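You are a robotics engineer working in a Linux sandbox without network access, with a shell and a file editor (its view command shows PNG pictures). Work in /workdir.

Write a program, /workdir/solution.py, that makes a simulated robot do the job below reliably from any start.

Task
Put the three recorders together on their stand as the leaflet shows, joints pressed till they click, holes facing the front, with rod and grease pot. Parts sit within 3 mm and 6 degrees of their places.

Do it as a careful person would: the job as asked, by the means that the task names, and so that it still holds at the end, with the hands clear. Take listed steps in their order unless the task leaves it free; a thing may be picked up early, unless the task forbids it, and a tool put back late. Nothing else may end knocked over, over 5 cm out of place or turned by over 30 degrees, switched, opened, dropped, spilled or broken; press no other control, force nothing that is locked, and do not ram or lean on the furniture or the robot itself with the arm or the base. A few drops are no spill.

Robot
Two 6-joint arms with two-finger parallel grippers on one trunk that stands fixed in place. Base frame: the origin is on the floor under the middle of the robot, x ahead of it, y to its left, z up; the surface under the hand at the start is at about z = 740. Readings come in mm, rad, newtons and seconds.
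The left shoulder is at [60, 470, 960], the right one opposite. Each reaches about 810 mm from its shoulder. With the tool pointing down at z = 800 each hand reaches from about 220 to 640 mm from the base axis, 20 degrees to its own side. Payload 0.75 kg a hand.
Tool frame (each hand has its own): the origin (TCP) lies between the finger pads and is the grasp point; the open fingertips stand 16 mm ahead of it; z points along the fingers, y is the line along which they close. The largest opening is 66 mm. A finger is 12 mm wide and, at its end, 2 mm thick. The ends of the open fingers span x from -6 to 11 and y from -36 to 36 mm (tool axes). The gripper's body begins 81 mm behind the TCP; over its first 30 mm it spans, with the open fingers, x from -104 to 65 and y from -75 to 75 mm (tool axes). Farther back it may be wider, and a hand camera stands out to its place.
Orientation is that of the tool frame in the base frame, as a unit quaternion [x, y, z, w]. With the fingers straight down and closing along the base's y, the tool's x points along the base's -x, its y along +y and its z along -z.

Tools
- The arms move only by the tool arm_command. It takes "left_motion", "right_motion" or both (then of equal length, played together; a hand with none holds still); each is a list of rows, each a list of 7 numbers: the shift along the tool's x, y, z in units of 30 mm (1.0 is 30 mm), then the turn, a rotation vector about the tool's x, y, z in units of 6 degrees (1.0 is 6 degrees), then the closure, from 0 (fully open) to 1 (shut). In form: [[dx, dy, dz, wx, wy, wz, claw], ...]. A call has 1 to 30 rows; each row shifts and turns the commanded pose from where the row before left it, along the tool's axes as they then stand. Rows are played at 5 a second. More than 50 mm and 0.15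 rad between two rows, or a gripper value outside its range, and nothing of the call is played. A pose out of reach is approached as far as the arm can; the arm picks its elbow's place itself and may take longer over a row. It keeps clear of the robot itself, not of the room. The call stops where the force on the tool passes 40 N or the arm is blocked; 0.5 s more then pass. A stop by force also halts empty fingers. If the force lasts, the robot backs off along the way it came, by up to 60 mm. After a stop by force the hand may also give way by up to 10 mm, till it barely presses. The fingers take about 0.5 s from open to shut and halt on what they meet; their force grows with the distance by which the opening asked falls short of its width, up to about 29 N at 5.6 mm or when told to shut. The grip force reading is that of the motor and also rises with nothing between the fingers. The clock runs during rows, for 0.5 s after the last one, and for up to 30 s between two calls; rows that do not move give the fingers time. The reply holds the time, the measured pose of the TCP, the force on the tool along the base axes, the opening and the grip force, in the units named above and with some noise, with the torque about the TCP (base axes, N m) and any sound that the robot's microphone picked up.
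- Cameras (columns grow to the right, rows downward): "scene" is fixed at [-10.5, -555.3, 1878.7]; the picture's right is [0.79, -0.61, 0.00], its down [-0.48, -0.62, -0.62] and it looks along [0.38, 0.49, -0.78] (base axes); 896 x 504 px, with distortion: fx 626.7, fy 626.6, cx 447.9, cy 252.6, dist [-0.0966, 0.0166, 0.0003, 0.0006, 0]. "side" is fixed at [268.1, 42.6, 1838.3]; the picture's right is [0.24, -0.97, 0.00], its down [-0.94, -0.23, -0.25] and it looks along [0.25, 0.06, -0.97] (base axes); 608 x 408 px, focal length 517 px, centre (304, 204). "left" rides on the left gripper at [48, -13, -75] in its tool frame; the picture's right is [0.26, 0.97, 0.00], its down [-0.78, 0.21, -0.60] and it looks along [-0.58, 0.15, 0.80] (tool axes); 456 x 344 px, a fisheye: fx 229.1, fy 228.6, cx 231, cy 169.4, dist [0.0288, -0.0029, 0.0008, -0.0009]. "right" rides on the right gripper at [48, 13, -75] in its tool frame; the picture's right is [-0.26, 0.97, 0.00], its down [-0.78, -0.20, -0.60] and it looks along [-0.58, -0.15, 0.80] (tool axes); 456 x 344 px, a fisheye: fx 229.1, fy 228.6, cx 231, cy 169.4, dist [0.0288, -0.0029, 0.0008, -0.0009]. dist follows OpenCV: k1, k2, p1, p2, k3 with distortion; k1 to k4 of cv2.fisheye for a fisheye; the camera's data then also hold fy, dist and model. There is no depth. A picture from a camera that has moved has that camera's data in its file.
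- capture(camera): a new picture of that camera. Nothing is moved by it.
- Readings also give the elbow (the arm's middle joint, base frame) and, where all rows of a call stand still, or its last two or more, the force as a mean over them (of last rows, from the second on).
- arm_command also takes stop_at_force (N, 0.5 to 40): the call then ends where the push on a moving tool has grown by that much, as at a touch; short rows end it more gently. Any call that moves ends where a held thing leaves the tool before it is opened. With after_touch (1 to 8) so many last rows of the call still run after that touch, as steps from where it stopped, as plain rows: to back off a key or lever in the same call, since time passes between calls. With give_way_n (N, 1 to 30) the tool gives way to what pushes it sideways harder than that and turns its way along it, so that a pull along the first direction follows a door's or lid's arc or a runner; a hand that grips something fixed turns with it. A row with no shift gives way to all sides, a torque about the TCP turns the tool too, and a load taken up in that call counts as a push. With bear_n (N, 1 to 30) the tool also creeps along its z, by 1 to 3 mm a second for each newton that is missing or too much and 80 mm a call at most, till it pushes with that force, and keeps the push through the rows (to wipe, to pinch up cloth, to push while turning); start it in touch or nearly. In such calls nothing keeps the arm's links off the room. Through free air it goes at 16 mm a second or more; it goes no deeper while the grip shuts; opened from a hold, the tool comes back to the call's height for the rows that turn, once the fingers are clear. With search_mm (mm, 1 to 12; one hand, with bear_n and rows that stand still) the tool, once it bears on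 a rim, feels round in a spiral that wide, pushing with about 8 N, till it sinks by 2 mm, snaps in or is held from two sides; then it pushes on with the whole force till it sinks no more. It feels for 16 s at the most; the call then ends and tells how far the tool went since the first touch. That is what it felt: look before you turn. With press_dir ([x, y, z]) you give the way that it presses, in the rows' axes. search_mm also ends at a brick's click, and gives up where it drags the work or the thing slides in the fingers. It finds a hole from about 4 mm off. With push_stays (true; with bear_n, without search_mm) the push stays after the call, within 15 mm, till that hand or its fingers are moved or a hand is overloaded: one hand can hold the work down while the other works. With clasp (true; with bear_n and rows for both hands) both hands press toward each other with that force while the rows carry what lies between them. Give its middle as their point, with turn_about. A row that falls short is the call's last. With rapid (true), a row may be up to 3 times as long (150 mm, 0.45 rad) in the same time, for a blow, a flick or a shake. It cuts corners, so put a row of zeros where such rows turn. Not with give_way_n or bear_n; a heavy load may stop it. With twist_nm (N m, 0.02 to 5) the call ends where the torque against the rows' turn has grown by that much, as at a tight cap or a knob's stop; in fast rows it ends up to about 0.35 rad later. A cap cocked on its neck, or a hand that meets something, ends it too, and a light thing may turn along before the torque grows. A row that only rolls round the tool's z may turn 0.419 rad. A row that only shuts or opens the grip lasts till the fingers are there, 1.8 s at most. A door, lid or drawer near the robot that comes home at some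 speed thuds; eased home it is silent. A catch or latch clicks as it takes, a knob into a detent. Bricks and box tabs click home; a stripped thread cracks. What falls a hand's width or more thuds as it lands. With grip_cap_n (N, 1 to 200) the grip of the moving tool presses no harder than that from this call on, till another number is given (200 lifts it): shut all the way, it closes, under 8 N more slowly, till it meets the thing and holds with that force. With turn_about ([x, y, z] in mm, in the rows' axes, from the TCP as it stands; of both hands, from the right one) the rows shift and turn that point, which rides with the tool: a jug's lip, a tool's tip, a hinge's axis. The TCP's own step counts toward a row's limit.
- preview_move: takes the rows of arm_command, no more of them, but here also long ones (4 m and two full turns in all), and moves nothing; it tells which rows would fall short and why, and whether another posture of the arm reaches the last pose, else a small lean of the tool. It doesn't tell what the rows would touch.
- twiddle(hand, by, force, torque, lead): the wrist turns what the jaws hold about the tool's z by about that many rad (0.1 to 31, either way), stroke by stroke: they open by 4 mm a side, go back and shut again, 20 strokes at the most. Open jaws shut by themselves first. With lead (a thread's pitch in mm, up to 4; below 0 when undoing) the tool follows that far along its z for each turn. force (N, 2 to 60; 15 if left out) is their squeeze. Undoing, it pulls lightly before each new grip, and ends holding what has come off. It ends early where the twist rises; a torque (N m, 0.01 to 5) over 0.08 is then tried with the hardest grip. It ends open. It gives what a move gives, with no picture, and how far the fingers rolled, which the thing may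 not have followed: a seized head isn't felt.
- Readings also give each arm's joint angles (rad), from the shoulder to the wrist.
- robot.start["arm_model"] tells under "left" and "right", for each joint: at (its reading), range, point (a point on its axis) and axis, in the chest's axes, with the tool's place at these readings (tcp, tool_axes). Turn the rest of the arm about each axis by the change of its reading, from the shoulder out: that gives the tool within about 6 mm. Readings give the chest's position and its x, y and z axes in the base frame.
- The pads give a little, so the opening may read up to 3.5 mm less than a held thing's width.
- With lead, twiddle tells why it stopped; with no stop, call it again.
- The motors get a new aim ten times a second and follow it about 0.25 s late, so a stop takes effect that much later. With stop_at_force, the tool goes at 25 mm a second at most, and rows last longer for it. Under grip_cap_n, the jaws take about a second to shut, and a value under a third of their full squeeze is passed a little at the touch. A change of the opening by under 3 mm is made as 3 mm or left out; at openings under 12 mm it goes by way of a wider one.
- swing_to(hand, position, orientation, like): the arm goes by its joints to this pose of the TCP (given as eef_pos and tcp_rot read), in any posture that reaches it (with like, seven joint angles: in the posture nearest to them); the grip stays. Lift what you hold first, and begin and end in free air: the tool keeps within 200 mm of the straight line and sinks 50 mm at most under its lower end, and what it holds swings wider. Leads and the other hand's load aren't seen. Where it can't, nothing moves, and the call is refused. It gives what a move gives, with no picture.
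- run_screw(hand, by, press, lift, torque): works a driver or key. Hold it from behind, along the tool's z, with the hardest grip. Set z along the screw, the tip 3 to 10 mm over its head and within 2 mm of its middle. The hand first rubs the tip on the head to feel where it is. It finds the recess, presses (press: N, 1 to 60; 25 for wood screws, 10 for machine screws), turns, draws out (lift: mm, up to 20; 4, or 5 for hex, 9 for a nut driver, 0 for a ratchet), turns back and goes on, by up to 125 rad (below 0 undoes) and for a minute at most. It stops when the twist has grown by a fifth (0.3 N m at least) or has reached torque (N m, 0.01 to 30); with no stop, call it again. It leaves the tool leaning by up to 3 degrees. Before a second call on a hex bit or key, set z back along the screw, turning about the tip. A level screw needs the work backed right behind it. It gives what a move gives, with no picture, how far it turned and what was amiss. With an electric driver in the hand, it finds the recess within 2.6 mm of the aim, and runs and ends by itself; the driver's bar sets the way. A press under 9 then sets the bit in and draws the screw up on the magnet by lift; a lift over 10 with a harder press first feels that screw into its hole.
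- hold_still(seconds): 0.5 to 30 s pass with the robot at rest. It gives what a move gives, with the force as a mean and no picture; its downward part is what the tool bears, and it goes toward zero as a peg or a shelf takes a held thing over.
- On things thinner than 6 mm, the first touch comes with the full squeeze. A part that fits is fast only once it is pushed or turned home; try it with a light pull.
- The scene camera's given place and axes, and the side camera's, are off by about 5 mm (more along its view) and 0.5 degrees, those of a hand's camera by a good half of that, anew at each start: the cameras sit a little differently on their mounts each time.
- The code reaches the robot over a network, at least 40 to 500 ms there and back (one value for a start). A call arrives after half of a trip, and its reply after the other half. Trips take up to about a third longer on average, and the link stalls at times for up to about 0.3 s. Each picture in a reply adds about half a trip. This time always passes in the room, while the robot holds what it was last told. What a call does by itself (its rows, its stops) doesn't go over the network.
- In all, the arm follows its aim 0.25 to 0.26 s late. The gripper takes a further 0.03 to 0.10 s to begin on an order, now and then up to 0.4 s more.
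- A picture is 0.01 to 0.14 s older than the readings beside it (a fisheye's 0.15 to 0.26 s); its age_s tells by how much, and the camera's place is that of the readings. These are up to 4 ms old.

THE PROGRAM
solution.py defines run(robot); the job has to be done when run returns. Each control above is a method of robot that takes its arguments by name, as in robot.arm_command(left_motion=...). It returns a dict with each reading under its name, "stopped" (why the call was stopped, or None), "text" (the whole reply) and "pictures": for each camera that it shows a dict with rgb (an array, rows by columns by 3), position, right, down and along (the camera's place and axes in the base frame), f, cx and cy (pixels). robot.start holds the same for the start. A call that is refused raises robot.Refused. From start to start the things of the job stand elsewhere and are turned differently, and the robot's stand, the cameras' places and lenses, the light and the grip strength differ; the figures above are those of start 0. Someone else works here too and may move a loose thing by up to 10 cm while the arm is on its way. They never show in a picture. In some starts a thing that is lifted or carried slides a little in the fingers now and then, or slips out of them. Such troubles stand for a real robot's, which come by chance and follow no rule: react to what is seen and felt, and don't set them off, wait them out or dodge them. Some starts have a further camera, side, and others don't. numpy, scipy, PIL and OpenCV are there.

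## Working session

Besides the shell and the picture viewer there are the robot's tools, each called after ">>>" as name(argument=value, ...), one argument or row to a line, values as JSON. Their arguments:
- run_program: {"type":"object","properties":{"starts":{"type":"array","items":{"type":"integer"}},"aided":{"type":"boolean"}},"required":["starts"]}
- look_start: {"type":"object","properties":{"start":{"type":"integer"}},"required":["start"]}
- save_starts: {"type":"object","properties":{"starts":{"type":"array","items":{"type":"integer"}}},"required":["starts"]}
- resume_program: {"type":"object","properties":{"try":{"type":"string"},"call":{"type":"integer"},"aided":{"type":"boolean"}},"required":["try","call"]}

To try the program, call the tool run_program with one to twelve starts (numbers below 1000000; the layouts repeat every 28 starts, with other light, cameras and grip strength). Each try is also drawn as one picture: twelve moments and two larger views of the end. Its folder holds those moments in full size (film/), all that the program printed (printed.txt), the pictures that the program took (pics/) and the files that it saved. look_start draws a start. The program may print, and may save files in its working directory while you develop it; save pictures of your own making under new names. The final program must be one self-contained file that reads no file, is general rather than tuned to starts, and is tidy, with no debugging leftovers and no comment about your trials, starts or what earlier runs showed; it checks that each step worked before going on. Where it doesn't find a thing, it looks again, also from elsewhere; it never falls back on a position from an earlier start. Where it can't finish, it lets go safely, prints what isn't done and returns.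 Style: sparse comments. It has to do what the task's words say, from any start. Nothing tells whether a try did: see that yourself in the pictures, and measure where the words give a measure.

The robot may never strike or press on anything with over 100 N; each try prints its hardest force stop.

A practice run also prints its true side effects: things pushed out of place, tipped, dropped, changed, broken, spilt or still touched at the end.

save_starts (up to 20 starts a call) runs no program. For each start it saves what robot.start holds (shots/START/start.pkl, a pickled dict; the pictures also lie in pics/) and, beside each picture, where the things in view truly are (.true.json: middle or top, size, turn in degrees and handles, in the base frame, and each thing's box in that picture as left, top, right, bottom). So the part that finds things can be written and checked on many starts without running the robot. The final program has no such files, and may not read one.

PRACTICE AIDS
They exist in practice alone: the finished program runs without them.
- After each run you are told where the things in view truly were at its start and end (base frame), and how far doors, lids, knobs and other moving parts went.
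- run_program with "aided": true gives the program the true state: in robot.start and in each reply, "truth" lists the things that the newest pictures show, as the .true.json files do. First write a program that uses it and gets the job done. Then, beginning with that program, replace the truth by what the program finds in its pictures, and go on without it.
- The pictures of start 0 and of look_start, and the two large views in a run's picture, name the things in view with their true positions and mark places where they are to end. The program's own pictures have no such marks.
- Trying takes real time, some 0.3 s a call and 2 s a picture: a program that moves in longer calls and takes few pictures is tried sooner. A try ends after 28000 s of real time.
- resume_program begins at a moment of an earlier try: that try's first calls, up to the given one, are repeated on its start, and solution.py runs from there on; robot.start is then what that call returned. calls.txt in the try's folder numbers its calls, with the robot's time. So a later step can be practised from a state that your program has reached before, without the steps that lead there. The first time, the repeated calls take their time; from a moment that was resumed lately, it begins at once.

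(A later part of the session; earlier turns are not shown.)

```bash
cd /workdir; cat src/k_job.py
```

```text
from j_watch import *

# ---------------------------------------------------------------- the job

SIZES = ("black", "cream", "brown")
JOINED = ("middle", "head")
FIRM = 33.0
ORDER = [c + " foot" for c in SIZES] + ["pot"] + [c + " middle" for c in SIZES] + ["rod"] + [c + " head" for c in SIZES]


class Job(Watch):

    def __init__(self, robot):
        super().__init__(robot)
        self.grasps, self.done, self.silent = {}, [], []

    def seat(self, thing):
        """What thing goes on, its place there, and how deep it enters."""
        stand = self.stand.pose
        if thing.kind == "foot":
            return self.stand, stand @ shift(PEGS[thing.colour][0], 0, STAND_TOP), PEGS[thing.colour][2] - STAND_TOP
        if thing.kind == "pot":
            return self.stand, stand @ shift(*RING, STAND_TOP), 6.0
        if thing.kind == "rod":
            return self.stand, stand @ shift(*SOCKET, STAND_TOP), 38.0
        below = self.things[thing.colour + (" foot" if thing.kind == "middle" else " middle")]
        depth = (LOW_TENON if thing.kind == "middle" else TOP_TENON) * SCALES[thing.colour][0]
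        return below, pose(stand[:3, :3], apply(below.pose, EZ * (below.length - depth))), depth

    def placings(self, arm, thing):
        """The cost of setting thing on its seat with each of its grasps."""
        grasps = self.grasps[thing]
        _, place, depth = self.seat(thing)
        angles = (0, 5 * DEG, 10 * DEG) if thing.kind == "pot" else (0,)
        cost = np.min([berths(self.world, arm, thing, place @ turn(2, a), grasps, depth + 20)[0] for a in angles], 0) + grasps.cost
        if thing.kind == "foot":
            return np.minimum(cost, grasps.any_way_round(cost) + 4)
        return cost if thing.colour in SIZES else grasps.any_way_round(cost)

    def best(self, cost, n):
        order = np.argsort(cost + self.rng.uniform(0, 1.0, len(cost)))[:n]
        return order[np.isfinite(cost[order])]

    def exchange(self, thing, giver, holds, hold_cost, cost):
        """The best hand-over from one of holds to a grasp of the other hand: (cost, hold, grasp, postures)."""
        grasps = self.grasps[thing]
        i, j = (a.ravel() for a in np.meshgrid(self.best(hold_cost, 30), self.best(cost, 2400 // min(len(holds), 30))))
        if len(i):
            total = hold_cost[i] + cost[j] + crowding(holds[i], grasps.poses[j], grasps.opening)
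            for k in self.best(total, 8):
                extra, q = meeting(self.world, thing, {giver.name: holds[i[k]], self.other(giver).name: grasps.poses[j[k]]}, self.rng)
                if q:
                    return total[k] + extra, i[k], j[k], q
        return np.inf, None, None, None

    def choose_pick(self, thing):
        grasps, ways = self.grasps[thing], []
        placing = {arm: self.placings(arm, thing) for arm in self.arms.values()}
        for arm in self.arms.values():
            cost, q = berths(self.world, arm, thing, thing.pose, grasps)
            cost = cost + self.rng.uniform(0, 0.3, len(cost))
            direct = cost + placing[arm]
            cost = cost + grasps.cost
            ways.append((direct.min(), arm, direct.argmin(), q))
            relay = thing.stands and thing.pose[2, 2] > 0.9
            ways.append((cost.min() + (6 + min(each.min() for each in placing.values()) if relay else 40), arm, cost.argmin(), q))
            if direct.min() > 5 and not relay:
                total, k, _, _ = self.exchange(thing, arm, grasps.poses, cost, placing[self.other(arm)])
                ways.append((total + 4, arm, k, q))
        trace("ways", *[f"{w[1].name[0]} {w[0]:.1f}" for w in ways])
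        cost, arm, k, q = min(ways, key=lambda way: way[0])
        if not np.isfinite(cost):
            raise Trouble(f"no hand can reach the {thing.name}")
        return arm, k, q[0, k]

    def hold(self, arm, thing):
        """Note that thing now sits between the arm's fingers."""
        L = inv(arm.pose) @ thing.pose
        axis = L[:3, 2]
        pinch = L[:3, 3] - axis * (L[:3, 3] @ axis) if abs(axis[2]) < 0.9 else L[:3, 3] - axis * L[2, 3] / axis[2]
        R = rot(np.cross(axis, unit(axis * (1, 0, 1))))
        roll = self.world.doubt(thing, arm, thing.pose)[5, 5]
        self.world.put(thing, arm, pose(R, pinch * (1, 0, 1) - R @ pinch) @ L, np.r_[np.zeros(5), np.sqrt(roll)])
        arm.load, arm.span = thing, arm.gap
        self.unsettle(thing, 1.0)

    def close_in(self, arm, thing, grasps, k, before):
        """Bring the open fingers round thing, and shut them."""
        expected = thing.pose
        self.go(arm, before)
        self.grip(arm, grasps.opening)
        for back in (BACK_OFF - 8, 0):
            seen = thing in self.look(arm.name)
            change = gap_between(expected, thing.pose) / spread(15, 20) if thing.known else np.ones(6)
            if np.abs(change).max() >= 1 or thing.doubted or thing.parent and thing.parent.solids and thing.parent.doubted:
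                raise Trouble(f"the {thing.name} is not where it was")
            T = thing.pose @ grasps.poses[k]
            if back:
                self.settle(arm, T @ shift(z=-back), within=1.5, tries=2)
        if not seen:
            trace("UNSEEN", thing.name)
        if self.glide(arm, T, 0.4):
            self.glide(arm, arm.pose @ shift(z=-BACK_OFF))
            raise Trouble(f"the hand met something at the {thing.name}")
        off = self.settle(arm, T)
        self.grip(arm, 0)
        width = girth(thing, grasps.height[k])
        trace("took", thing.name, arm.name, "h %.0f tilt %.0f off %.1f gap %.1f of %.1f" % (grasps.height[k], grasps.tilt[k], off, arm.gap, width))
        if not max(width - 7, 0.25 * width) < arm.gap < width + 3:
            self.let_go(arm, thing)
            self.world.loosen(thing, spread(3, 1))
            raise Trouble(f"the fingers missed the {thing.name}")

    def let_go(self, arm, thing):
        arm.load = None
        self.grip(arm, self.grasps[thing].opening)
        self.glide(arm, arm.pose @ shift(z=-BACK_OFF), 0.5)
        self.grip(arm, OPENING)

    def pick(self, thing):
        if thing.parent is None and thing.home is None or thing.fallen:
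            self.overlook(thing.middle)
            self.review()
            if thing.colour in SIZES and thing.pose[2, 2] > 0.9:
                self.gauge(thing, 3 * DEG)
        self.review()
        self.world.loosen(thing, spread(0.5, 0.2))
        self.grasps[thing] = Grasps(thing)
        arm, k, before = self.choose_pick(thing)
        self.close_in(arm, thing, self.grasps[thing], k, before)
        thing.home = thing.pose
        self.hold(arm, thing)
        self.glide(arm, moved(arm.pose, EZ * 45), 0.4)
        self.look(arm.name)

    def hand_over(self, thing, k, q):
        giver = thing.parent
        taker = self.other(giver)
        self.go(giver, q[giver.name][0])
        self.unsettle(thing, 1.0)
        self.look(giver.name)
        self.close_in(taker, thing, self.grasps[thing], k, q[taker.name][1])
        self.hold(taker, thing)
        self.let_go(giver, thing)
        self.look(giver.name)
        self.look(taker.name)

    def drop_offs(self, thing, places, rise=45):
        """The cost of setting a held thing at each of the places, and the postures above them."""
        cost, q = berths(self.world, thing.parent, thing, places, self.grasps[thing], rise, inv(thing.local)[None])
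        return cost, q[-1]

    def approach(self, thing):
        """The best way to set thing on its seat from the present grasp: cost, turn about the seat and posture above it."""
        _, place, depth = self.seat(thing)
        angles = wrap(np.arange(1 if thing.kind in JOINED else 72) * 5 * DEG)
        cost, above = self.drop_offs(thing, place @ turn(2, angles), depth + 14)
        if thing.kind == "foot":
            cost = cost + 3 * (angles != 0) + np.abs(angles) / 2
        k = cost.argmin()
        return cost[k], turn(2, angles[k]), above[k]

    def regrasp(self, thing, urge):
        """Pass thing to the other hand, over the table if it can stand, unless its grasp will do. Returns whether it was passed."""
        grasps, giver, direct = self.grasps[thing], thing.parent, self.approach(thing)[0]
        if direct < 7 + urge:
            return False
        if thing.stands:
            cost, place, above = self.stopover(thing)
            trace("relay", thing.name, "direct %.1f over %.1f" % (direct, cost))
            if np.isfinite(direct) and direct < cost + 2 + urge:
                return False
            if np.isfinite(cost):
                self.set_down(thing, place, above)
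                return True
        cost, _, k, q = self.exchange(thing, giver, inv(thing.local)[None], np.zeros(1), self.placings(self.other(giver), thing))
        trace("regrasp", thing.name, "direct %.1f over %.1f" % (direct, cost))
        if direct < cost + 4 + urge:
            return False
        if q is None:
            k, q = self.detour(thing)
        if q is None:
            self.put_back(thing)
        else:
            self.hand_over(thing, k, q)
        return True

    def detour(self, thing):
        """A hand-over after which the giver can take thing back by a better grasp: the grasp and the postures."""
        grasps, giver, held = self.grasps[thing], thing.parent, inv(thing.local)[None]
        placing = self.placings(giver, thing)
        cost = grasps.cost + crowding(np.repeat(held, len(placing), 0), grasps.poses, grasps.opening)
        back, some = self.best(placing, 20), self.best(cost + self.rng.uniform(0, 4, len(cost)), 400)
        if not (len(back) and len(some)):
            return None, None
        i, j = (a.ravel() for a in np.meshgrid(back, some))
        onward = np.full(len(cost), np.inf)
        onward[some] = (placing[i] + 2 * crowding(grasps.poses[i], grasps.poses[j], grasps.opening)).reshape(len(some), -1).min(1)
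        for _ in range(8):
            _, _, k, q = self.exchange(thing, giver, held, np.zeros(1), grasps.cost + onward)
            if q is None or self.exchange(thing, self.other(giver), grasps.poses[k][None], np.zeros(1), placing)[3]:
                return k, q
            onward[k] = np.inf
        return None, None

    def free_places(self, thing, resting):
        """Places for a held thing to rest on the table like this: costs, places and postures above them."""
        x, y, yaw, roll = self.rng.uniform((290, -400, -np.pi, -np.pi), (680, 600, np.pi, np.pi), (3000, 4)).T
        arm, places = thing.parent, flat(x, y, TABLE_Z, yaw) @ resting @ turn(2, roll)
        free = clearance(places, load_balls(thing, np.eye(4)), Room(self.world, arm, alone=True).scene, floor=False)
        places, free = places[free > 20], free[free > 20]
        cost, above = self.drop_offs(thing, places)
        return cost + 3 * short_of(free, FAR, 20), places, above

    def stopover(self, thing):
        """Where to stand a held thing so that a hand can take it on by a better grasp: cost, place and posture above it."""
        (cost, places, above), ways = self.free_places(thing, np.eye(4)), []
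        for taker in self.arms.values():
            onward = self.placings(taker, thing)
            reach = np.linalg.norm(places[:, :3, 3] - taker.chain.base[:3, 3], axis=1)
            for k in self.best(cost + np.maximum(reach - 620, 0) / 15, 10) if np.isfinite(onward.min()) else ():
                ways.append((cost[k] + (berths(self.world, taker, thing, places[k], self.grasps[thing])[0] + onward).min(), k))
        total, k = min(ways, default=(np.inf, None))
        return (total, places[k], above[k]) if ways else (total, None, None)

    def put_back(self, thing):
        """Put a held thing where it came from, or else on a free spot of the table."""
        cost, above = self.drop_offs(thing, thing.home[None])
        ways = [(cost, thing.home[None], above)]
        lying = [shift(0, -thing.length / 2, z) @ LYING for z in (thing.radius, 15, 20) if z >= thing.radius]
        for resting in [np.eye(4)] * thing.stands + lying + [np.eye(4)] * (thing.kind == "head"):
            ways.append(self.free_places(thing, resting))
        for cost, places, above in ways:
            for k in self.best(cost, 1):
                thing.fallen = True
                return self.set_down(thing, places[k], above[k])
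        raise Trouble(f"no place to put down the {thing.name}")

    def set_down(self, thing, place, above):
        arm = thing.parent
        self.go(arm, above)
        self.unsettle(thing, 1.0)
        self.look(arm.name)
        self.glide(arm, moved(place, 6 * EZ) @ inv(thing.local), 0.3)
        self.settle(arm, moved(place, 3 * EZ) @ inv(thing.local), within=1.5, tries=2)
        self.glide(arm, moved(place, -1 * EZ) @ inv(thing.local), 0.15)
        doubt = spread((2, 2, 0.1), (0.1, 0.1, 5)) if place[2, 2] > 0.99 else spread(3, 3)
        self.world.put(thing, None, pose(place[:3, :3], (*thing.pose[:2, 3], place[2, 3])), doubt)
        self.let_go(arm, thing)
        self.look(arm.name)

    def observe(self, thing, base, point):
        """Have the free hand look at point, where thing is about to meet base."""
        arm = self.other(thing.parent)
        prior = self.world.doubt(thing, base, pose(p=point))[:2, :2]
        cost, q, C = viewpoints(self.world, arm, point, (110, 330), (5, 45), 22, self.rng, 2000, above=(0, 22))
        if not len(q):
            return
        sight = point - C[:, :3, 3]
        distance = np.linalg.norm(sight, axis=1)
        across = unit(np.cross(sight, EZ))[:, :2] / (0.15 + distance / 500)[:, None]
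        left = np.trace(np.linalg.inv(np.linalg.inv(prior) + across[:, :, None] * across[:, None]), axis1=1, axis2=2)
        score = 6 * np.sqrt(left / np.trace(prior)) + 0.3 * cost + distance / 150 + 0.3 * np.abs(q - arm.q).max(1)
        points = point + np.array([(x, y, z) for x, y in ((6, 0), (-6, 0), (0, 6), (0, -6)) for z in (-30, -12, 10, 25, 50)])
        order = np.argsort(score)[:40]
        score = [score[k] - 5 * in_sight(self.world, arm, q[k], points, thing.radius + 12).mean() for k in order]
        self.peek([(arm, q[k]) for k in order[np.argsort(score)]])

    def line_up(self, thing):
        """Bring thing just above its seat. Returns its place."""
        arm, expected = thing.parent, self.stand.pose
        cost, around, above = self.approach(thing)

        def check():
            if self.stand.doubted or np.abs(gap_between(expected, self.stand.pose) / spread(8, 5)).max() > 1:
                raise Trouble("the stand is not where it was")

        self.go(arm, above)
        self.unsettle(thing, 1.5)
        self.world.loosen(self.seat(thing)[0], spread((0.3, 0.3, 0), 0))
        self.look(arm.name)
        check()
        if thing.kind in JOINED or thing.kind == "foot" and thing.belief is None and around[0, 0] == 1:
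            found = self.gauge(thing, 1.4 * DEG)
            if thing.kind in JOINED and self.roll_doubt(thing) > 1.7 * DEG:
                found = self.show(thing)
                self.go(arm, above)
                self.unsettle(thing, 1.5, roll=0.3)
                self.look(arm.name)
            check()
            if not found or abs(wrap(yaw_of(thing.pose) - yaw_of(expected))) > 25 * DEG:
                raise Trouble(f"the {thing.name} faces another way")
        for k in range(5):
            base, place, depth = self.seat(thing)
            self.settle(arm, place @ around @ shift(z=depth + 10) @ inv(thing.local), thing.local[:3, 3], within=2.5)
            mouth = apply(place, EZ * (depth + 3))
            doubt = np.sqrt(np.linalg.eigvalsh(self.world.doubt(thing, base, pose(p=mouth))[:2, :2]))
            trace("doubt", doubt, "roll %.1f" % (self.roll_doubt(thing) / DEG))
            if k and doubt[1] < 0.5 or k == 4:
                break
            self.observe(thing, base, mouth)
            check()
        return place @ around

    def insert(self, thing):
        arm, place = thing.parent, self.line_up(thing)
        base, _, depth = self.seat(thing)

        def at(z):
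            return place @ shift(z=z) @ inv(thing.local)

        def height():
            return apply(inv(place), thing.pose[:3, 3])[2]

        self.heard.clear()
        for k in range(16):
            x, y, z = apply(inv(place), thing.pose[:3, 3])
            trace("creep %.1f %.1f %.1f" % (x, y, z - depth), self.reply[arm.name + "_force"])
            lower = z - 3
            if z < depth + 4.5:
                if np.hypot(x, y) < 0.5 + 0.04 * k:
                    break
                lower = z - 0.7 if z > depth + 1.8 else depth + 7
            self.play(arm, self.postures(arm, at(lower)[None])[1:])
        self.glide(arm, at(max(depth - 6, 0)), 0.15)
        trace("entered %.1f of %.1f" % (height(), depth), apply(inv(place), thing.pose[:3, 3])[:2], self.reply[arm.name + "_force"])
        if thing.kind in JOINED:
            if depth > 13 and height() < depth - 3:
                self.glide(arm, at(5), 0.15)
            entered = self.press(arm, at(0), 2.5, depth - 3) > 12 and height() < depth - 3 or self.clicked
        else:
            if height() > depth - 3:
                self.bear(arm, at(height()), 3)
            if height() < depth - 3:
                self.glide(arm, at(-0.5), 0.25)
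                for _ in range(2):
                    if height() > 1.0:
                        self.bear(arm, at(height() - 1), 2)
            trace("lowered %.1f" % height(), self.reply[arm.name + "_force"])
            entered = height() < 3
        self.relax(arm)
        if not entered:
            self.glide(arm, moved(arm.pose, EZ * (depth + 14 - height())), 0.25)
            self.unsettle(thing, 2.0)
            raise Trouble(f"the {thing.name} did not go in")
        self.seated(thing, self.clicked or thing.kind not in JOINED)
        self.let_go(arm, thing)
        self.look(arm.name)

    @property
    def clicked(self):
        return "snap" in str(self.heard)

    def press(self, arm, T, give, rim=np.inf):
        """Push ever harder towards the tool pose T, until a click, a firm stop or a slide past T. Returns the greatest force."""
        hardest = 0.0
        for k in range(18):
            above = arm.pose[2, 3] - T[2, 3]
            if self.clicked or hardest > FIRM or above < -give or k > 3 and above > rim:
                break
            self.bear(arm, moved(T, EZ * above), 3)
            hardest = max(hardest, self.reply.get(arm.name + "_mean force", EZ)[2])
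        trace("pressed", k, self.heard, hardest, "%.1f" % above)
        return hardest

    def seated(self, thing, home):
        base, place, _ = self.seat(thing)
        roll = np.sqrt(self.world.doubt(thing, self.stand, thing.pose)[5, 5] + (2 * DEG) ** 2)
        local = flat(*apply(inv(base.pose), place[:3, 3] + EZ * (0 if home else 3)), yaw_of(inv(base.pose) @ thing.pose))
        doubt = spread((0.6, 0.6, 0.2) if base is self.stand else 0.2, 0.3) if home else spread((0.4, 0.4, 1), 2)
        self.world.put(thing, base, local, np.r_[doubt[:5], roll])
        self.world.loosen(self.stand, spread((0.3, 0.3, 0), (0, 0, 0.1)))
        if base is not self.stand:
            self.world.loosen(self.things[thing.colour + " foot"], spread((0.5, 0.5, 0), (0.3, 0.3, 2)))
        if home:
            self.done.append(thing)

    def built(self, colour):
        return [thing for thing in self.things.values() if thing.colour == colour and thing.within(self.stand)]

    def choose_turn(self, parts, choices, by):
        """The best way for a free hand to take one of the choices (part: grasps) and turn it: cost, arm, part, grasp, posture."""
        ways = []
        for arm in self.free_arms():
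            for part, grasps in choices.items():
                cost, q = turnings(self.world, arm, parts, part, grasps, by)
                ways += [(cost[k], arm, part, k, q[k]) for k in self.best(cost, 1)]
        if not ways:
            return np.inf, None, None, None, None
        return min(ways, key=lambda way: way[0])

    def drive_home(self, thing):
        """Take a joint that has not clicked yet above a shoulder, where the fingers can't slide far, and press again."""
        spots = [(thing.length - 2, 0)] if thing.kind == "middle" else [(s * thing.length, c) for s, c in ((0.33, 0), (0.22, 1), (0.91, 2))]
        grasps = Grasps(thing, spots)
        _, arm, _, k, before = self.choose_turn(self.built(thing.colour), {thing: grasps}, 0)
        if arm is None:
            raise Trouble(f"no hand can press the {thing.name}")
        self.heard.clear()
        self.close_in(arm, thing, grasps, k, before)
        place = self.seat(thing)[1]
        try:
            firm = self.press(arm, place @ turn(2, yaw_of(inv(place) @ thing.pose)) @ grasps.poses[k], 14) > FIRM
            if firm and not self.clicked:
                self.silent.append(thing)
            self.seated(thing, self.clicked or self.silent.count(thing) > 1)
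            self.relax(arm)
        finally:
            self.let_go(arm, thing)
        self.look(arm.name)

    def swivel(self, parts, by):
        """Turn what stands on a peg, as far towards by as a hand can in one go."""
        for by in [by / n for n in (1, 2, 4) if n == 1 or abs(by / n) > 10 * DEG]:
            cost, arm, part, k, q = self.choose_turn(parts, {part: self.grasps[part] for part in parts}, by)
            if cost < 9:
                break
        trace("swivel", part and part.name, "by %.1f cost %.1f" % (by / DEG, cost))
        if arm is None:
            raise Trouble(f"no hand can turn the {parts[0].name}")
        self.close_in(arm, part, self.grasps[part], k, q)
        before, axis = arm.pose, pose(p=parts[0].pose[:3, 3])
        poses = axis @ turn(2, np.linspace(0, by, int(abs(by) / 0.05) + 2)) @ inv(axis) @ before
        try:
            self.follow(arm, self.postures(arm, poses), 0.4)
            self.settle(arm, poses[-1], within=0.5, tries=2)
        finally:
            turned = yaw_of(arm.pose @ inv(before))
            trace("turned %.1f" % (turned / DEG))
            parts[0].local = parts[0].local @ turn(2, turned)
            self.world.loosen(parts[0], spread((0.6, 0.6, 0), (0.1, 0.1, 2 + abs(turned))))
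            self.let_go(arm, part)
        self.look(arm.name)

    def askew(self, parts):
        return wrap(np.array([yaw_of(part.pose) for part in parts]) - yaw_of(self.stand.pose))

    def trim(self, colour):
        """Turn a recorder, as far as it is built, until its holes face the front."""
        parts = self.built(colour)
        self.world.loosen(parts[0], spread((0.3, 0.3, 0), (0, 0, 8)))
        for k in range(12):
            try:
                self.review()
                for part in sorted(parts, key=lambda part: part.kind != "middle"):
                    self.gauge(part, (1.2 if part is parts[-1] else 1.6) * DEG)
                found = all(part.belief is None for part in parts)
                off = self.askew(parts)
                by = -(off.max() + off.min()) / 2
                trace("askew", colour, off / DEG, found, [round(self.roll_doubt(p) / DEG, 1) for p in parts])
                slack = min(1 + 0.25 * k, 2) * DEG
                if found and (abs(by) < slack or np.abs(off).max() < slack + 1.4 * DEG):
                    return
                self.swivel(parts, by if found or abs(by) > 20 * DEG else 60 * DEG)
            except Trouble as trouble:
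                print(trouble)

    def install(self, thing):
        for attempt in range(12):
            try:
                self.review()
                if thing.within(self.stand):
                    self.drive_home(thing)
                else:
                    if thing.parent not in self.arms.values():
                        self.pick(thing)
                    if not self.regrasp(thing, 2 * attempt):
                        self.insert(thing)
            except Trouble as trouble:
                print(trouble)
            if thing in self.done:
                return
        raise Trouble(f"gave up on the {thing.name}")

    def assemble(self):
        for name in ORDER:
            thing = self.things[name]
            if thing not in self.done:
                if thing.kind in JOINED:
                    self.trim(thing.colour)
                self.install(thing)
                if thing.kind == "foot" and (thing.belief is not None or abs(self.askew([thing])[0]) > 10 * DEG):
                    self.trim(thing.colour)
                self.checkpoint(name)
        for colour in SIZES:
            self.trim(colour)

    def withdraw(self):
        """Put down what the hands still hold, and take them clear."""
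        for arm in self.arms.values():
            try:
                if arm.load is not None:
                    self.put_back(arm.load)
            except Trouble as trouble:
                print(trouble)
        for arm in list(self.arms.values()) * 2:
            try:
                self.park(arm)
            except Trouble as trouble:
                print(trouble)

    def report(self):
        left = [name for name in ORDER if self.things[name] not in self.done]
        crooked = [t.name for t in self.done if t.colour in SIZES and (t.belief is not None or abs(self.askew([t])[0]) > 6 * DEG)]
        silent = [t.name for t in self.done if self.silent.count(t) > 1]
        if silent:
            print("Pressed firmly, but no click heard:", ", ".join(silent))
        if left:
            print("Not in place:", ", ".join(left))
        if crooked:
            print("Holes not facing the front:", ", ".join(crooked))
        if not (left or crooked or silent):
            print("All three recorders, the rod and the pot are in place.")


def run(robot):
    job = Job(robot)
    try:
        job.survey()
        job.assemble()
    except Trouble as trouble:
        print(trouble)
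    job.withdraw()
    job.report()
```

```bash
cd /workdir; cat src/j_watch.py; cat src/dev.py
```

```text
from i_plan import *

# ---------------------------------------------------------------- looking

BOARDS = ("leaflet", "long rest", "short rest", "stand")
LYING = pose(spin(0, -np.pi / 2))
ANY_ROLL = np.full(len(ROLLS), 1 / len(ROLLS))
SPOTS = ((480, 500), (480, -300), (480, 100), (380, 330), (380, -130), (620, 480), (620, -280), (400, 650), (400, -470), (650, 100))


def reading_distance(thing):
    return 125 if thing.kind == "head" else 125 * SCALES[thing.colour][0] + 25


def mark_points(thing, roll):
    """Six points round each of a joint's marks, if it is turned by roll."""
    heights = np.array([z for z, _, _ in marks(thing.colour, thing.kind)])
    radii = thing.solids[0].radius(heights)
    return np.concatenate([np.outer(radii, heading(roll + a - np.pi / 2)) + np.outer(heights + dz, EZ)
                           for a in (-0.4, 0, 0.4) for dz in (-4, 4)])


class Watch(Driver):
    """Finds the things and keeps track of them."""

    def __init__(self, robot):
        super().__init__(robot)
        self.things, self.arms = self.world.things, self.world.arms
        self.stand = self.things["stand"]
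        self.fixed = sorted(set(self.world.cameras) - set(HANDS))
        self.view = None

    def other(self, arm):
        return next(a for a in self.arms.values() if a is not arm)

    def free_arms(self):
        return [arm for arm in self.arms.values() if arm.load is None]

    def missing(self):
        return [t for t in sorted(self.things.values(), key=lambda t: -t.reach) if t.local is None]

    def park(self, arm):
        side = np.sign(arm.chain.base[1, 3])
        goal = arm.nominal.inverse(tool_pose((190, side * 250, 1090), -EZ, -heading(-side * 0.9)))[0]
        if np.abs(arm.q - goal).max() > 0.15:
            self.travel(arm, goal)

    def go(self, arm, goal):
        """Travel, after getting the other arm out of the way if need be."""
        other, path = self.other(arm), None
        if other.load is None:
            direct = np.linspace(arm.q, goal, 12)
            if (Room(self.world, arm).clear(direct) < np.minimum(30, Room(self.world, arm, alone=True).clear(direct)))[1:].any():
                self.park(other)
            path = Room(self.world, arm).route(arm.q, goal, self.rng)
            if path is None:
                self.park(other)
        self.travel(arm, goal, path)

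    def peek(self, views):
        """Look from the first of these (arm, posture) that there is a way to. Returns its arm."""
        for arm, q in views[:3]:
            try:
                self.go(arm, q)
            except NoWay:
                continue
            self.look(arm.name)
            return arm
        return None

    def candidates(self, survey, area):
        """Likely poses of a thing on the table, each with its score and doubt."""
        thing, found = survey.thing, []
        yaws = np.arange(-120, -59, 10) if thing.name == "leaflet" else np.arange(0, 360, 15)
        ways = [(np.eye(4), yaws if thing.name in BOARDS else [0], spread((6, 6, 0.05), (0.02, 0.02, 3)))] if thing.stands else []
        if thing.fallen:
            ways += [(shift(0, -thing.length / 2, z) @ LYING, yaws, spread((6, 6, 2), (8, 0.1, 5))) for z in (0.9 * thing.radius, CRADLE_Z)]
        for resting, yaws, doubt in ways:
            A = adjoint(inv(resting))
            for score, (x, y, yaw) in survey.search(resting, np.array(yaws) * DEG, area):
                T = flat(x, y, TABLE_Z, yaw) @ resting
                raised = np.r_[unit(apply(inv(T), survey.eye) - thing.centre), 0, 0, 0] * 12 * thing.fallen
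                found.append((score, T, A @ np.diag(doubt ** 2) @ A.T + np.outer(raised, raised)))
        found.sort(key=lambda f: -f[0])
        return [f for f in found[:3] if f[0] > max(0.15, found[0][0] - 0.15)]

    def locate(self, view, thing, area=None):
        """Search a picture for a thing on the table, and put it there if its edges bear that out."""
        world, survey = self.world, Survey(self.world, view, thing)
        area = area or (((720, 960), (-150, 450)) if thing.name == "leaflet" else ((270, 800), (-540, 740)))
        found = self.candidates(survey, area)
        if found and thing.local is None:
            thing.last = found[0][1][:3, 3]
        if view.camera in self.fixed and thing.name not in BOARDS and not thing.known:
            trace("hint", view.camera, thing.name, [(round(f[0], 2), f[1][:2, 3]) for f in found])
            return False
        if thing is self.stand:
            found = [(score, T @ turn(2, a), doubt) for score, T, doubt in found[:2] for a in (0, np.pi)]
        before = thing.parent, thing.local, world.P.copy()
        rating, least = (survey.rating(thing.pose), np.prod(world.rehearse(view, thing))) if thing.known else (-1, 0)
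        best = None
        for score, T, doubt in found:
            world.put(thing, None, T, doubt)
            count, share = world.rehearse(view, thing)
            trace("locate", view.camera, thing.name, "%.2f" % score, T[:2, 3], "%.0f" % (yaw_of(T) / DEG), count, "%.2f" % share, "was %.2f %.0f" % (rating, least))
            enough = 0.7 if thing.name == "leaflet" else 0.9
            if score > rating + 0.15 and score + share > enough and share >= 0.35 and count >= 12 and count * share > least:
                best, least = (T, doubt), count * share
        thing.parent, thing.local, world.P = before
        if best is None:
            return False
        world.put(thing, None, *best)
        world.fit(view, {t for t in world.placed() if t.within(thing)})
        thing.doubted = False
        if thing.colour in SCALES:
            thing.belief = ANY_ROLL
        return True

    def face_round(self, view):
        """The stand's board looks the same from both ends: let its pegs decide."""
        borne = []
        for _ in range(2):
            self.stand.local = self.stand.local @ turn(2, np.pi)
            borne.append(self.world.rehearse(view, self.stand))
        if np.prod(borne[0]) > np.prod(borne[1]) + 6 and borne[0][1] > 0.5:
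            trace("FLIP", borne)
            self.world.put(self.stand, None, self.stand.local @ turn(2, np.pi), spread((4, 4, 0.05), (0.02, 0.02, 2)))
            self.world.fit(view, {self.stand})

    def look(self, camera):
        """Take a picture and learn from it. Returns the things whose edges it bore out."""
        self.view = view = self.capture(camera)
        report = self.world.fit(view)
        for thing, (count, share) in list(report.items()):
            if share >= 0.35 and count >= 25:
                thing.doubted = False
            elif count >= 25 and thing.known and thing.name != "leaflet" and (thing is self.stand or not thing.within(self.stand)):
                report[thing] = self.refit(view, thing)
                if report[thing][1] < 0.35 and not any(thing.within(arm) for arm in self.arms.values()):
                    self.recheck(view, thing, share)
        seen = {thing for thing, (count, share) in report.items() if share >= 0.35 and count >= 12 and thing.known}
        for thing in seen:
            if camera in HANDS and thing.colour in SCALES:
                self.read_marks(view, thing)
        return seen

    def refit(self, view, thing):
        """A thing's edges weren't found: see whether it has slid a little."""
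        before = self.world.P.copy()
        if thing.parent in self.arms.values():
            self.unsettle(thing, 5)
        else:
            self.world.loosen(thing, spread((2.5, 2.5, 0), (0, 0, 1)) if thing.pose[2, 2] > 0.9 else spread((0.7, 0.7, 3), 0.5))
        count, share = self.world.fit(view, {thing}, 0.55).get(thing, (0, 0))
        if share < 0.55:
            self.world.P = before
        return count, share * (share >= 0.55)

    def recheck(self, view, thing, share):
        """A loose thing's edges weren't found nearby either: see whether it has been moved."""
        rating = Survey(self.world, view, thing).rating(thing.pose)
        trace("recheck", thing.name, round(rating, 2))
        x, y, _ = thing.middle
        if thing.parent is None and rating < 0.35:
            thing.doubted |= rating < 0.1 and share < 0.22
            self.locate(view, thing, ((x - 125, x + 125), (y - 125, y + 125)))
        elif rating < -0.3 and not thing.parent.doubted:
            thing.doubted = True

    def unsettle(self, thing, by, roll=2.0):
        """Allow for a held thing having slid in the fingers."""
        A = adjoint(inv(thing.local))
        self.world.loosen(thing, A @ np.diag((by * spread((1.0, 0.2, 1.0), (0.4, 1.2, 0.4))) ** 2) @ A.T)
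        self.world.loosen(thing, spread(0, (0, 0, roll * by)))

    def read_marks(self, view, thing):
        """Learn from a joint's holes which way it faces. thing.belief holds the odds until they are first found."""
        camera = self.world.cameras[view.camera]
        likeness, pixels = match_marks(view, camera.pose, self.world.scene(view.camera), thing)
        evidence = np.clip(25 * (likeness - 0.5), -3 * np.minimum(pixels / 180, 1) ** 2, 12) * np.minimum(pixels / 100, 1)
        if thing.belief is None and thing.within(self.stand) and evidence[np.abs(ROLLS) < 25 * DEG].max() < -0.5:
            thing.misses += 1
            trace("MISS", thing.name, thing.misses)
            if thing.misses > 1:
                thing.belief = ANY_ROLL
        if thing.belief is None:
            width = np.sqrt(self.world.doubt(thing, camera, thing.pose)[5, 5]) + 1.5 * DEG
            odds = np.exp(evidence) * (np.exp(-0.5 * (ROLLS / width) ** 2) + 0.03 * np.exp(-np.abs(ROLLS) / (6 * DEG)))
        else:
            odds = thing.belief = thing.belief * np.exp(evidence) / (thing.belief @ np.exp(evidence))
        around = (odds.argmax() + np.arange(-3, 4)) % len(ROLLS)
        k = around[likeness[around].argmax()]
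        beside = [k - 1, k, (k + 1) % len(ROLLS)]
        a, b, c = likeness[beside]
        if thing.name == getattr(self, "focus", None):
            trace("marks", thing.name, "px %.0f/%.0f at %.0f like %.2f odds %.2f" % (pixels[k], pixels.max(), ROLLS[k] / DEG, b, odds[around].sum() / odds.sum()))
        if evidence[k] < 3 or odds[around].sum() < 0.95 * odds.sum() or pixels[beside].min() < 0.5 * pixels[k] or b < max(a, c):
            return
        roll = ROLLS[k] + (a - c) / (a - 2 * b + c - 1e-9) * DEG
        if thing.belief is not None:
            self.world.reframe(thing, roll)
            self.world.loosen(thing, spread(0, (0, 0, 10)))
            thing.belief, roll = None, 0.0
        thing.misses = 0
        x, y, _ = apply(inv(thing.pose), camera.pose[:3, 3])
        askance = (np.arctan2(x, -y) / (20 * DEG)) ** 2 + (10 * max(0.9 - b, 0)) ** 2 if thing.kind == "head" else 0
        self.world.learn_roll(thing, camera, roll, np.sqrt(0.5 + 225 / pixels[k] + askance) * DEG)

    def face(self, thing):
        """Look closely at the side of an upright joint where its holes most likely are. False if no such view is to be had."""
        belief = np.abs(ROLLS) < DEG if thing.belief is None else thing.belief
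        near, views = reading_distance(thing), []
        sides = yaw_of(thing.pose) - np.pi / 2 + np.array((-1, 1)) * (0.9 if thing.belief is None else np.pi)
        for arm in self.free_arms():
            point = apply(thing.pose, EZ * self.rng.choice([z for z, _, _ in marks(thing.colour, thing.kind)[-3:]]))
            cost, q, C = viewpoints(self.world, arm, point, (0.75 * near, 1.55 * near), (0, 50), 12, self.rng, 6000, sides, (-15, 30), 42)
            x, y, z = apply(inv(thing.pose), C[:, :3, 3] - point + thing.pose[:3, 3]).T
            side, distance = np.arctan2(x, -y), np.linalg.norm((x, y, z), axis=0)
            covered = belief / (1 + (wrap(ROLLS - side[:, None]) / ((28 if thing.kind == "head" else 36) * DEG)) ** 4)
            sharp = np.minimum(near / distance, 1.15) ** 2 * np.hypot(x, y) / distance / (1 + 0.03 * cost + 0.03 * np.abs(q - arm.q).max(1))
            for k in np.argsort(-covered.sum(1) * sharp)[:40]:
                roll = side[k] + covered[k] @ wrap(ROLLS - side[k]) / covered[k].sum()
                shown = in_sight(self.world, arm, q[k], apply(thing.pose, mark_points(thing, roll)), 5).reshape(6, -1).all(0).mean()
                views.append((covered[k].sum() * sharp[k] * np.sqrt(shown), arm, q[k]))
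        views.sort(key=lambda view: -view[0])
        trace("face", thing.name, "held" if thing.parent in self.arms.values() else "stand" if thing.within(self.stand) else "table", *[("%.2f" % v[0], v[1].name) for v in views[:1]])
        least = 0.07 if thing.belief is not None else 0.35 if thing.parent in self.arms.values() else 0.12
        self.focus = thing.name
        arm = self.peek([(arm, q) for gain, arm, q in views if gain > least])
        self.focus = None
        return arm is not None

    def show(self, thing):
        """Hold a joint up to the other hand's camera, in free air, to see which way it faces."""
        holder, n = thing.parent, 500
        arm, held = self.other(holder), inv(thing.local)
        scene = [(solids, inv(thing.pose) @ T) for solids, T in holder.scene()[:3]] + [(thing.solids, np.eye(4))]
        for _ in range(4):
            points = mark_points(thing, 0)
            side, rise, around, distance = self.rng.uniform((-0.8, -0.8, -np.pi, 0.8), (0.8, 0.8, np.pi, 1.4), (n, 4)).T
            facing = spin(2, side - np.pi / 2) @ spin(1, -np.pi / 2 - rise) @ spin(2, around)
            eyes = points[:, 2].mean() * EZ - facing[:, :, 2] * distance[:, None] * reading_distance(thing)
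            G = pose(facing, eyes) @ turn(0, -12 * DEG) @ inv(self.world.cameras[arm.name].local)
            gain = (clearance(G, hand_balls(OPENING), scene, floor=False) > 15) * np.cos(side) * np.cos(rise) / distance ** 2
            for k in np.flatnonzero(gain):
                gain[k] *= (cast(scene, eyes[k], unit(points - eyes[k]))[0] > np.linalg.norm(points - eyes[k], axis=1) - 5).reshape(6, -1).all(0).mean()
            for k in np.argsort(-gain)[:8]:
                q = meeting(self.world, thing, {holder.name: held, arm.name: G[k]}, self.rng)[1] if gain[k] else None
                if q:
                    trace("show", thing.name, "%.2f" % gain[k], np.round([side[k] / DEG, rise[k] / DEG]))
                    self.go(holder, q[holder.name][0])
                    self.go(arm, q[arm.name][0])
                    self.unsettle(thing, 0.7)
                    self.look(holder.name)
                    self.focus = thing.name
                    self.look(arm.name)
                    self.focus = None
                    break
            if self.gauge(thing, 1.4 * DEG) and self.roll_doubt(thing) < 1.7 * DEG:
                break
        return thing.belief is None

    def roll_doubt(self, thing):
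        return np.inf if thing.belief is not None else np.sqrt(self.world.doubt(thing, self.stand, thing.pose)[5, 5])

    def gauge(self, thing, within):
        """Look until it is known which way a joint faces; failing that, take the likeliest way. Returns whether it is known."""
        for k in range(7):
            if not thing.known or self.roll_doubt(thing) < within or k >= 3 and thing.belief is None or not self.face(thing):
                break
        if thing.known and thing.belief is not None:
            k = np.argmax(1 / (1 + (wrap(ROLLS - ROLLS[:, None]) / (40 * DEG)) ** 2) @ thing.belief)
            self.world.reframe(thing, ROLLS[k])
            thing.belief = np.roll(thing.belief, len(ROLLS) // 2 - k)
        return thing.known and thing.belief is None

    def scan(self, things):
        for thing in things:
            if thing.local is None:
                self.locate(self.view, thing)

    def overlook(self, point):
        """Look down on a point of the table with a hand's camera. Returns whether that could be done."""
        for arm in sorted(self.arms.values(), key=lambda a: np.linalg.norm(a.chain.base[:3, 3] - point) + 1e3 * (a.load is not None)):
            cost, q, _ = viewpoints(self.world, arm, np.r_[point[:2], TABLE_Z], (250, 380), (45, 88), 32, self.rng, 600, above=(14, 22))
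            if self.peek([(arm, q[k]) for k in np.argsort(cost + 0.4 * np.abs(q - arm.q).max(1) + self.rng.uniform(0, 1, len(q)))]):
                return True
        return False

    def find(self, things):
        """Look for things until all are found: where a picture last hinted at them, and all over the table."""
        for k, spot in enumerate(SPOTS * 2):
            lost = [t for t in things if t.local is None]
            if not lost:
                return
            if k % len(SPOTS) == 0 and any(t.last is None or k for t in lost):
                for camera in self.fixed:
                    self.look(camera)
                    self.scan(lost)
            for thing in lost:
                if thing.local is None and thing.last is not None:
                    hint, thing.last = thing.last, None
                    if self.overlook(hint):
                        self.scan(lost)
            if any(t.local is None for t in lost) and self.overlook(np.r_[spot, TABLE_Z]):
                self.scan(lost)
        lost = [t.name for t in things if t.local is None]
        if lost:
            raise Trouble("not found: " + ", ".join(lost))

    def review(self):
        """Make sure of every thing that is missing or that a picture has cast doubt on."""
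        for thing in sorted(self.world.placed(), key=lambda t: -t.reach):
            for _ in range(2):
                if thing.doubted and thing.known:
                    self.overlook(thing.middle)
            if thing.doubted and thing.known:
                trace("LOST", thing.name)
                thing.last, thing.fallen = thing.middle, thing.name not in BOARDS
                thing.parent, thing.local, thing.doubted = None, None, False
        self.find(self.missing())

    def calibrate(self, arm, boards, distances, elevations):
        """Look at the boards from the postures that tell most about the arm's errors."""
        world, camera = self.world, self.world.cameras[arm.name]
        for thing in boards:
            cost, q, C = viewpoints(world, arm, thing.middle, distances, elevations, 32, self.rng, 400)
            gain = []
            for posture, eye in zip(q, C):
                J = np.zeros((6, world.n))
                J[:, arm.at.start:arm.at.start + 12] = np.c_[arm.chain.jacobian(posture, np.zeros(3)), adjoint(arm.chain.base)]
                J[:, camera.at] = adjoint(eye)
                A = adjoint(pose(p=-thing.middle)) @ (J - thing.jacobian(world.n)) / spread(0.5, 0.15)[:, None]
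                gain.append(np.linalg.slogdet(np.eye(6) + A @ world.P @ A.T)[1])
            if self.peek([(arm, q[k]) for k in np.argsort(cost - gain + 0.4 * np.abs(q - arm.q).max(1))]) and thing is self.stand:
                self.face_round(self.view)

    def survey(self):
        for arm in self.arms.values():
            self.park(arm)
        for camera in self.fixed:
            self.look(camera)
            self.scan(self.missing())
        self.find([self.things[name] for name in BOARDS])
        rests = {arm: self.things["short rest" if hand == "left" else "long rest"] for hand, arm in self.arms.items()}
        for arm, rest in rests.items():
            self.calibrate(arm, [rest, self.stand], (270, 330), (55, 88))
        self.review()
        for arm, rest in rests.items():
            self.calibrate(arm, [rest, self.stand, self.stand], (180, 260), (35, 88))
"""Development helpers: not part of the final program."""
from h_motion import *
import pickle,time,sys; sys.path.insert(0,"/workdir")
np.set_printoptions(precision=2,suppress=True,linewidth=170)
NAMES={'recorder stand':'stand','long felted rest':'long rest','short felted rest':'short rest','cork grease pot':'pot','cleaning rod':'rod','recorder leaflet':'leaflet'}
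def short(n): return NAMES.get(n,n.replace(' joint',''))
def truths(lst): return {short(t['name']):t for t in lst or []}
def seed(W,T,s=1.0):
    T=dict(T)
    for r,(size,things) in RESTS.items():
        for n,(x,y,*_) in things.items():
            if r not in T and n in T: T[r]=dict(yaw=T[n]['yaw'],centre=np.array(T[n]['centre'])-spin(2,T[n]['yaw']*DEG)@(x,y,0))
    T.setdefault('leaflet',dict(centre=(795,190,0),yaw=-90))
    for n,th in W.things.items():
        if n in T and (n in('stand','pot','leaflet') or 'rest' in n or 'foot' in n):
            t=T[n]; W.put(th,None,flat(t['centre'][0],t['centre'][1],740,t['yaw']*DEG),spread((s,s,0.05),(0.02,0.02,s/2)))
    for r,(size,things) in RESTS.items():
        for n,(x,y,*_) in things.items():
            th=W.things[n]; W.put(th,W.things[r],pose(spin(0,-np.pi/2),(x,y-th.length/2,CRADLE_Z)),spread((0.3,0.3,0.7),(0.2,0.2,1)))
def overlay(W,view,scale=2,spacing=2,gain=1.0,robot=False):
    C=W.cameras[view.camera].pose; scene=W.scene(view.camera)
    E=Edges(view,C,scene,range(len(W.placed())),spacing)
    im=cv2.resize(np.clip(view.rgb*gain,0,255).astype(np.uint8),None,fx=scale,fy=scale,interpolation=cv2.INTER_CUBIC)
    for p in (E.pixels+0.5)*scale-0.5: im[int(round(p[1])),int(round(p[0]))]=(0,255,0)
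    if robot:
        for solids,T in scene[len(W.placed()):]:
            for s in solids:
                P=apply(T,s.outline((C[:3,3]-T[:3,3])@T[:3,:3],2/view.lens.f[0])[0]); P=P[(P-C[:3,3])@C[:3,2]>5]
                px=view.project(C,P); px=px[view.inside(px)]
                for p in (px+0.5)*scale-0.5: im[int(round(p[1])),int(round(p[0]))]=(255,0,255)
    return im
def look_pose(target,az,el,dist,up=True):
    d=-(heading(az)*np.cos(el)+EZ*np.sin(el))
    cam=np.array(target)-d*dist
    u=unit(EZ-d*d[2])*(1 if up else -1)
    a=np.arctan2(48,91)
    z=d*np.cos(a)+u*np.sin(a); x=u*np.cos(a)-d*np.sin(a)
    return tool_pose(cam,z,x)@shift(-48,0,75)
class Spy:
    """wraps the robot, logs all calls"""
    def __init__(self,robot):
        self.r=robot; self.start=robot.start; self.Refused=robot.Refused; self.log=[]; self.n=0; self.truth=truths(robot.start.get('truth'))
    def __getattr__(self,name):
        def f(**kw):
            r=getattr(self.r,name)(**kw); self.n+=1
            self.truth.update(truths(r.get('truth')))
            self.last=r; self.log.append((name,kw,{k:v for k,v in r.items() if k not in('pictures','truth')})); return r
        return f
    def save(self): pickle.dump(dict(start=self.start,log=self.log),open('log.pkl','wb'))
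from k_job import *
from mont import montage
import gzip,traceback
import k_job,j_watch
def tprint(*w): print(*w); trace('!!',*w)
k_job.print=j_watch.print=tprint
class DevJob(Job):
    """Job with truth comparison, picture overlays and checkpoints"""
    def __init__(self,robot):
        super().__init__(Spy(robot)); self.base=0
    def look(self,camera):
        W=self.world; reps=[]; fit=W.fit
        W.fit=lambda *a: (reps.append(fit(*a)),reps[-1])[1]
        try: seen=super().look(camera)
        finally: del W.fit
        v=self.view; rep=reps[0]; n=self.base+self.robot.n
        cv2.imwrite('ov_%04d_%s.jpg'%(n,camera),overlay(W,v,2 if camera in HANDS else 1,3)[...,::-1],[1,85])
        T=truths(self.robot.last.get('truth'))
        held=[a.load for a in self.arms.values() if a.load]
        with open('looks.pkl','ab') as f: pickle.dump(dict(n=n,camera=camera,picture=self.robot.last['pictures'][camera],C=W.cameras[camera].pose,
            poses={t.name:t.pose for t in W.placed()},robot=[T for _,T in W.scene(camera)[len(W.placed()):]],truth=T,held=[t.name for t in held],seen=[t.name for t in seen]),f)
        trace('#%d %s'%(n,camera),' '.join('%s:%d/%.1f'%(t.name,k,f) for t,(k,f) in rep.items() if f<0.35 and k>20 or t in held),*[self.err(t,T) for t in held])
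        return seen
    drops={}; shows=(); weak=()
    def pick(self,thing):
        super().pick(thing)
        how=self.drops.pop(thing.name,None); arm=thing.parent
        if how:
            if how=='carry':
                goal=self.free_places(thing,shift(z=90)@pose(thing.pose[:3,:3]))
                k=np.argmin(goal[0]+np.linalg.norm(goal[1][:,:3,3]-thing.pose[:3,3],axis=1)/50); self.go(arm,goal[2][k])
            trace('DROP',thing.name,np.round(thing.middle)); self.grip(arm,min(arm.gap+14,66)); self.glide(arm,arm.pose@shift(z=-30)); self.grip(arm,0)
    def gauge(self,thing,within):
        if thing.name in self.shows and thing.parent in self.arms.values():
            self.shows=[n for n in self.shows if n!=thing.name]; self.unsettle(thing,1); return True
        return super().gauge(thing,within)
    def press(self,arm,T,give,rim=np.inf):
        weak=arm.load is not None and arm.load.name in self.weak
        k_job.FIRM=12.1 if weak else 33.0
        try: return super().press(arm,T,give,rim)
        finally: k_job.FIRM=33.0
    def err(self,t,T=None):
        T=T if T is not None else self.robot.truth
        if t.name not in T or not t.known: return '-'
        tilt=np.arccos(np.clip(t.pose[2,2],-1,1))/DEG
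        g=self.stand.middle-self.robot.truth['stand']['centre'] if self.stand.known and 'stand' in self.robot.truth and t is not self.stand else 0
        return '[%s %s tilt %.1f/%s yaw %.1f/%s]'%(t.name,np.round(t.middle-T[t.name]['centre']-g,1),tilt,T[t.name].get('tilt'),yaw_of(t.pose)/DEG,T[t.name].get('yaw'))
    def checkpoint(self,tag):
        r=self.robot; n=self.base+r.n; self.robot=None; b=self.base; self.base=n; v=self.view; self.view=None; rp=self.reply; self.reply={}
        pickle.dump(self,open('cp_%s.pkl'%tag.replace(' ','_'),'wb')); self.robot=r; self.base=b; self.view=v; self.reply=rp
        trace('== checkpoint',tag,'call',n,'clock',self.reply['clock'],'cpu %.0f'%time.process_time(),self.err(self.stand),*[self.err(t) for t in self.done if t.colour==tag.split()[0]])
def resume(robot,path):
    J=pickle.load(open(path,'rb')); J.robot=Spy(robot); J.reply=robot.start; J.world.note(robot.start); return J
import os
def start_number(): return int(os.getcwd().split('start')[-1])
def full(robot,path=None,stop=None,**tests):
    J=resume(robot,path) if path else DevJob(robot); vars(J).update(tests)
    if stop: k_job.ORDER=ORDER[:ORDER.index(stop)+1]
    try:
        try:
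            if not path: J.survey(); J.checkpoint('survey')
            J.assemble()
        except Trouble as e: tprint(e)
        J.withdraw(); J.report()
    except Exception: traceback.print_exc(file=sys.stdout); trace(traceback.format_exc())
    finally: J.robot.save()
def looks(path):
    with open(path+'/looks.pkl','rb') as f:
        while True:
            try: yield pickle.load(f)
            except EOFError: return
```

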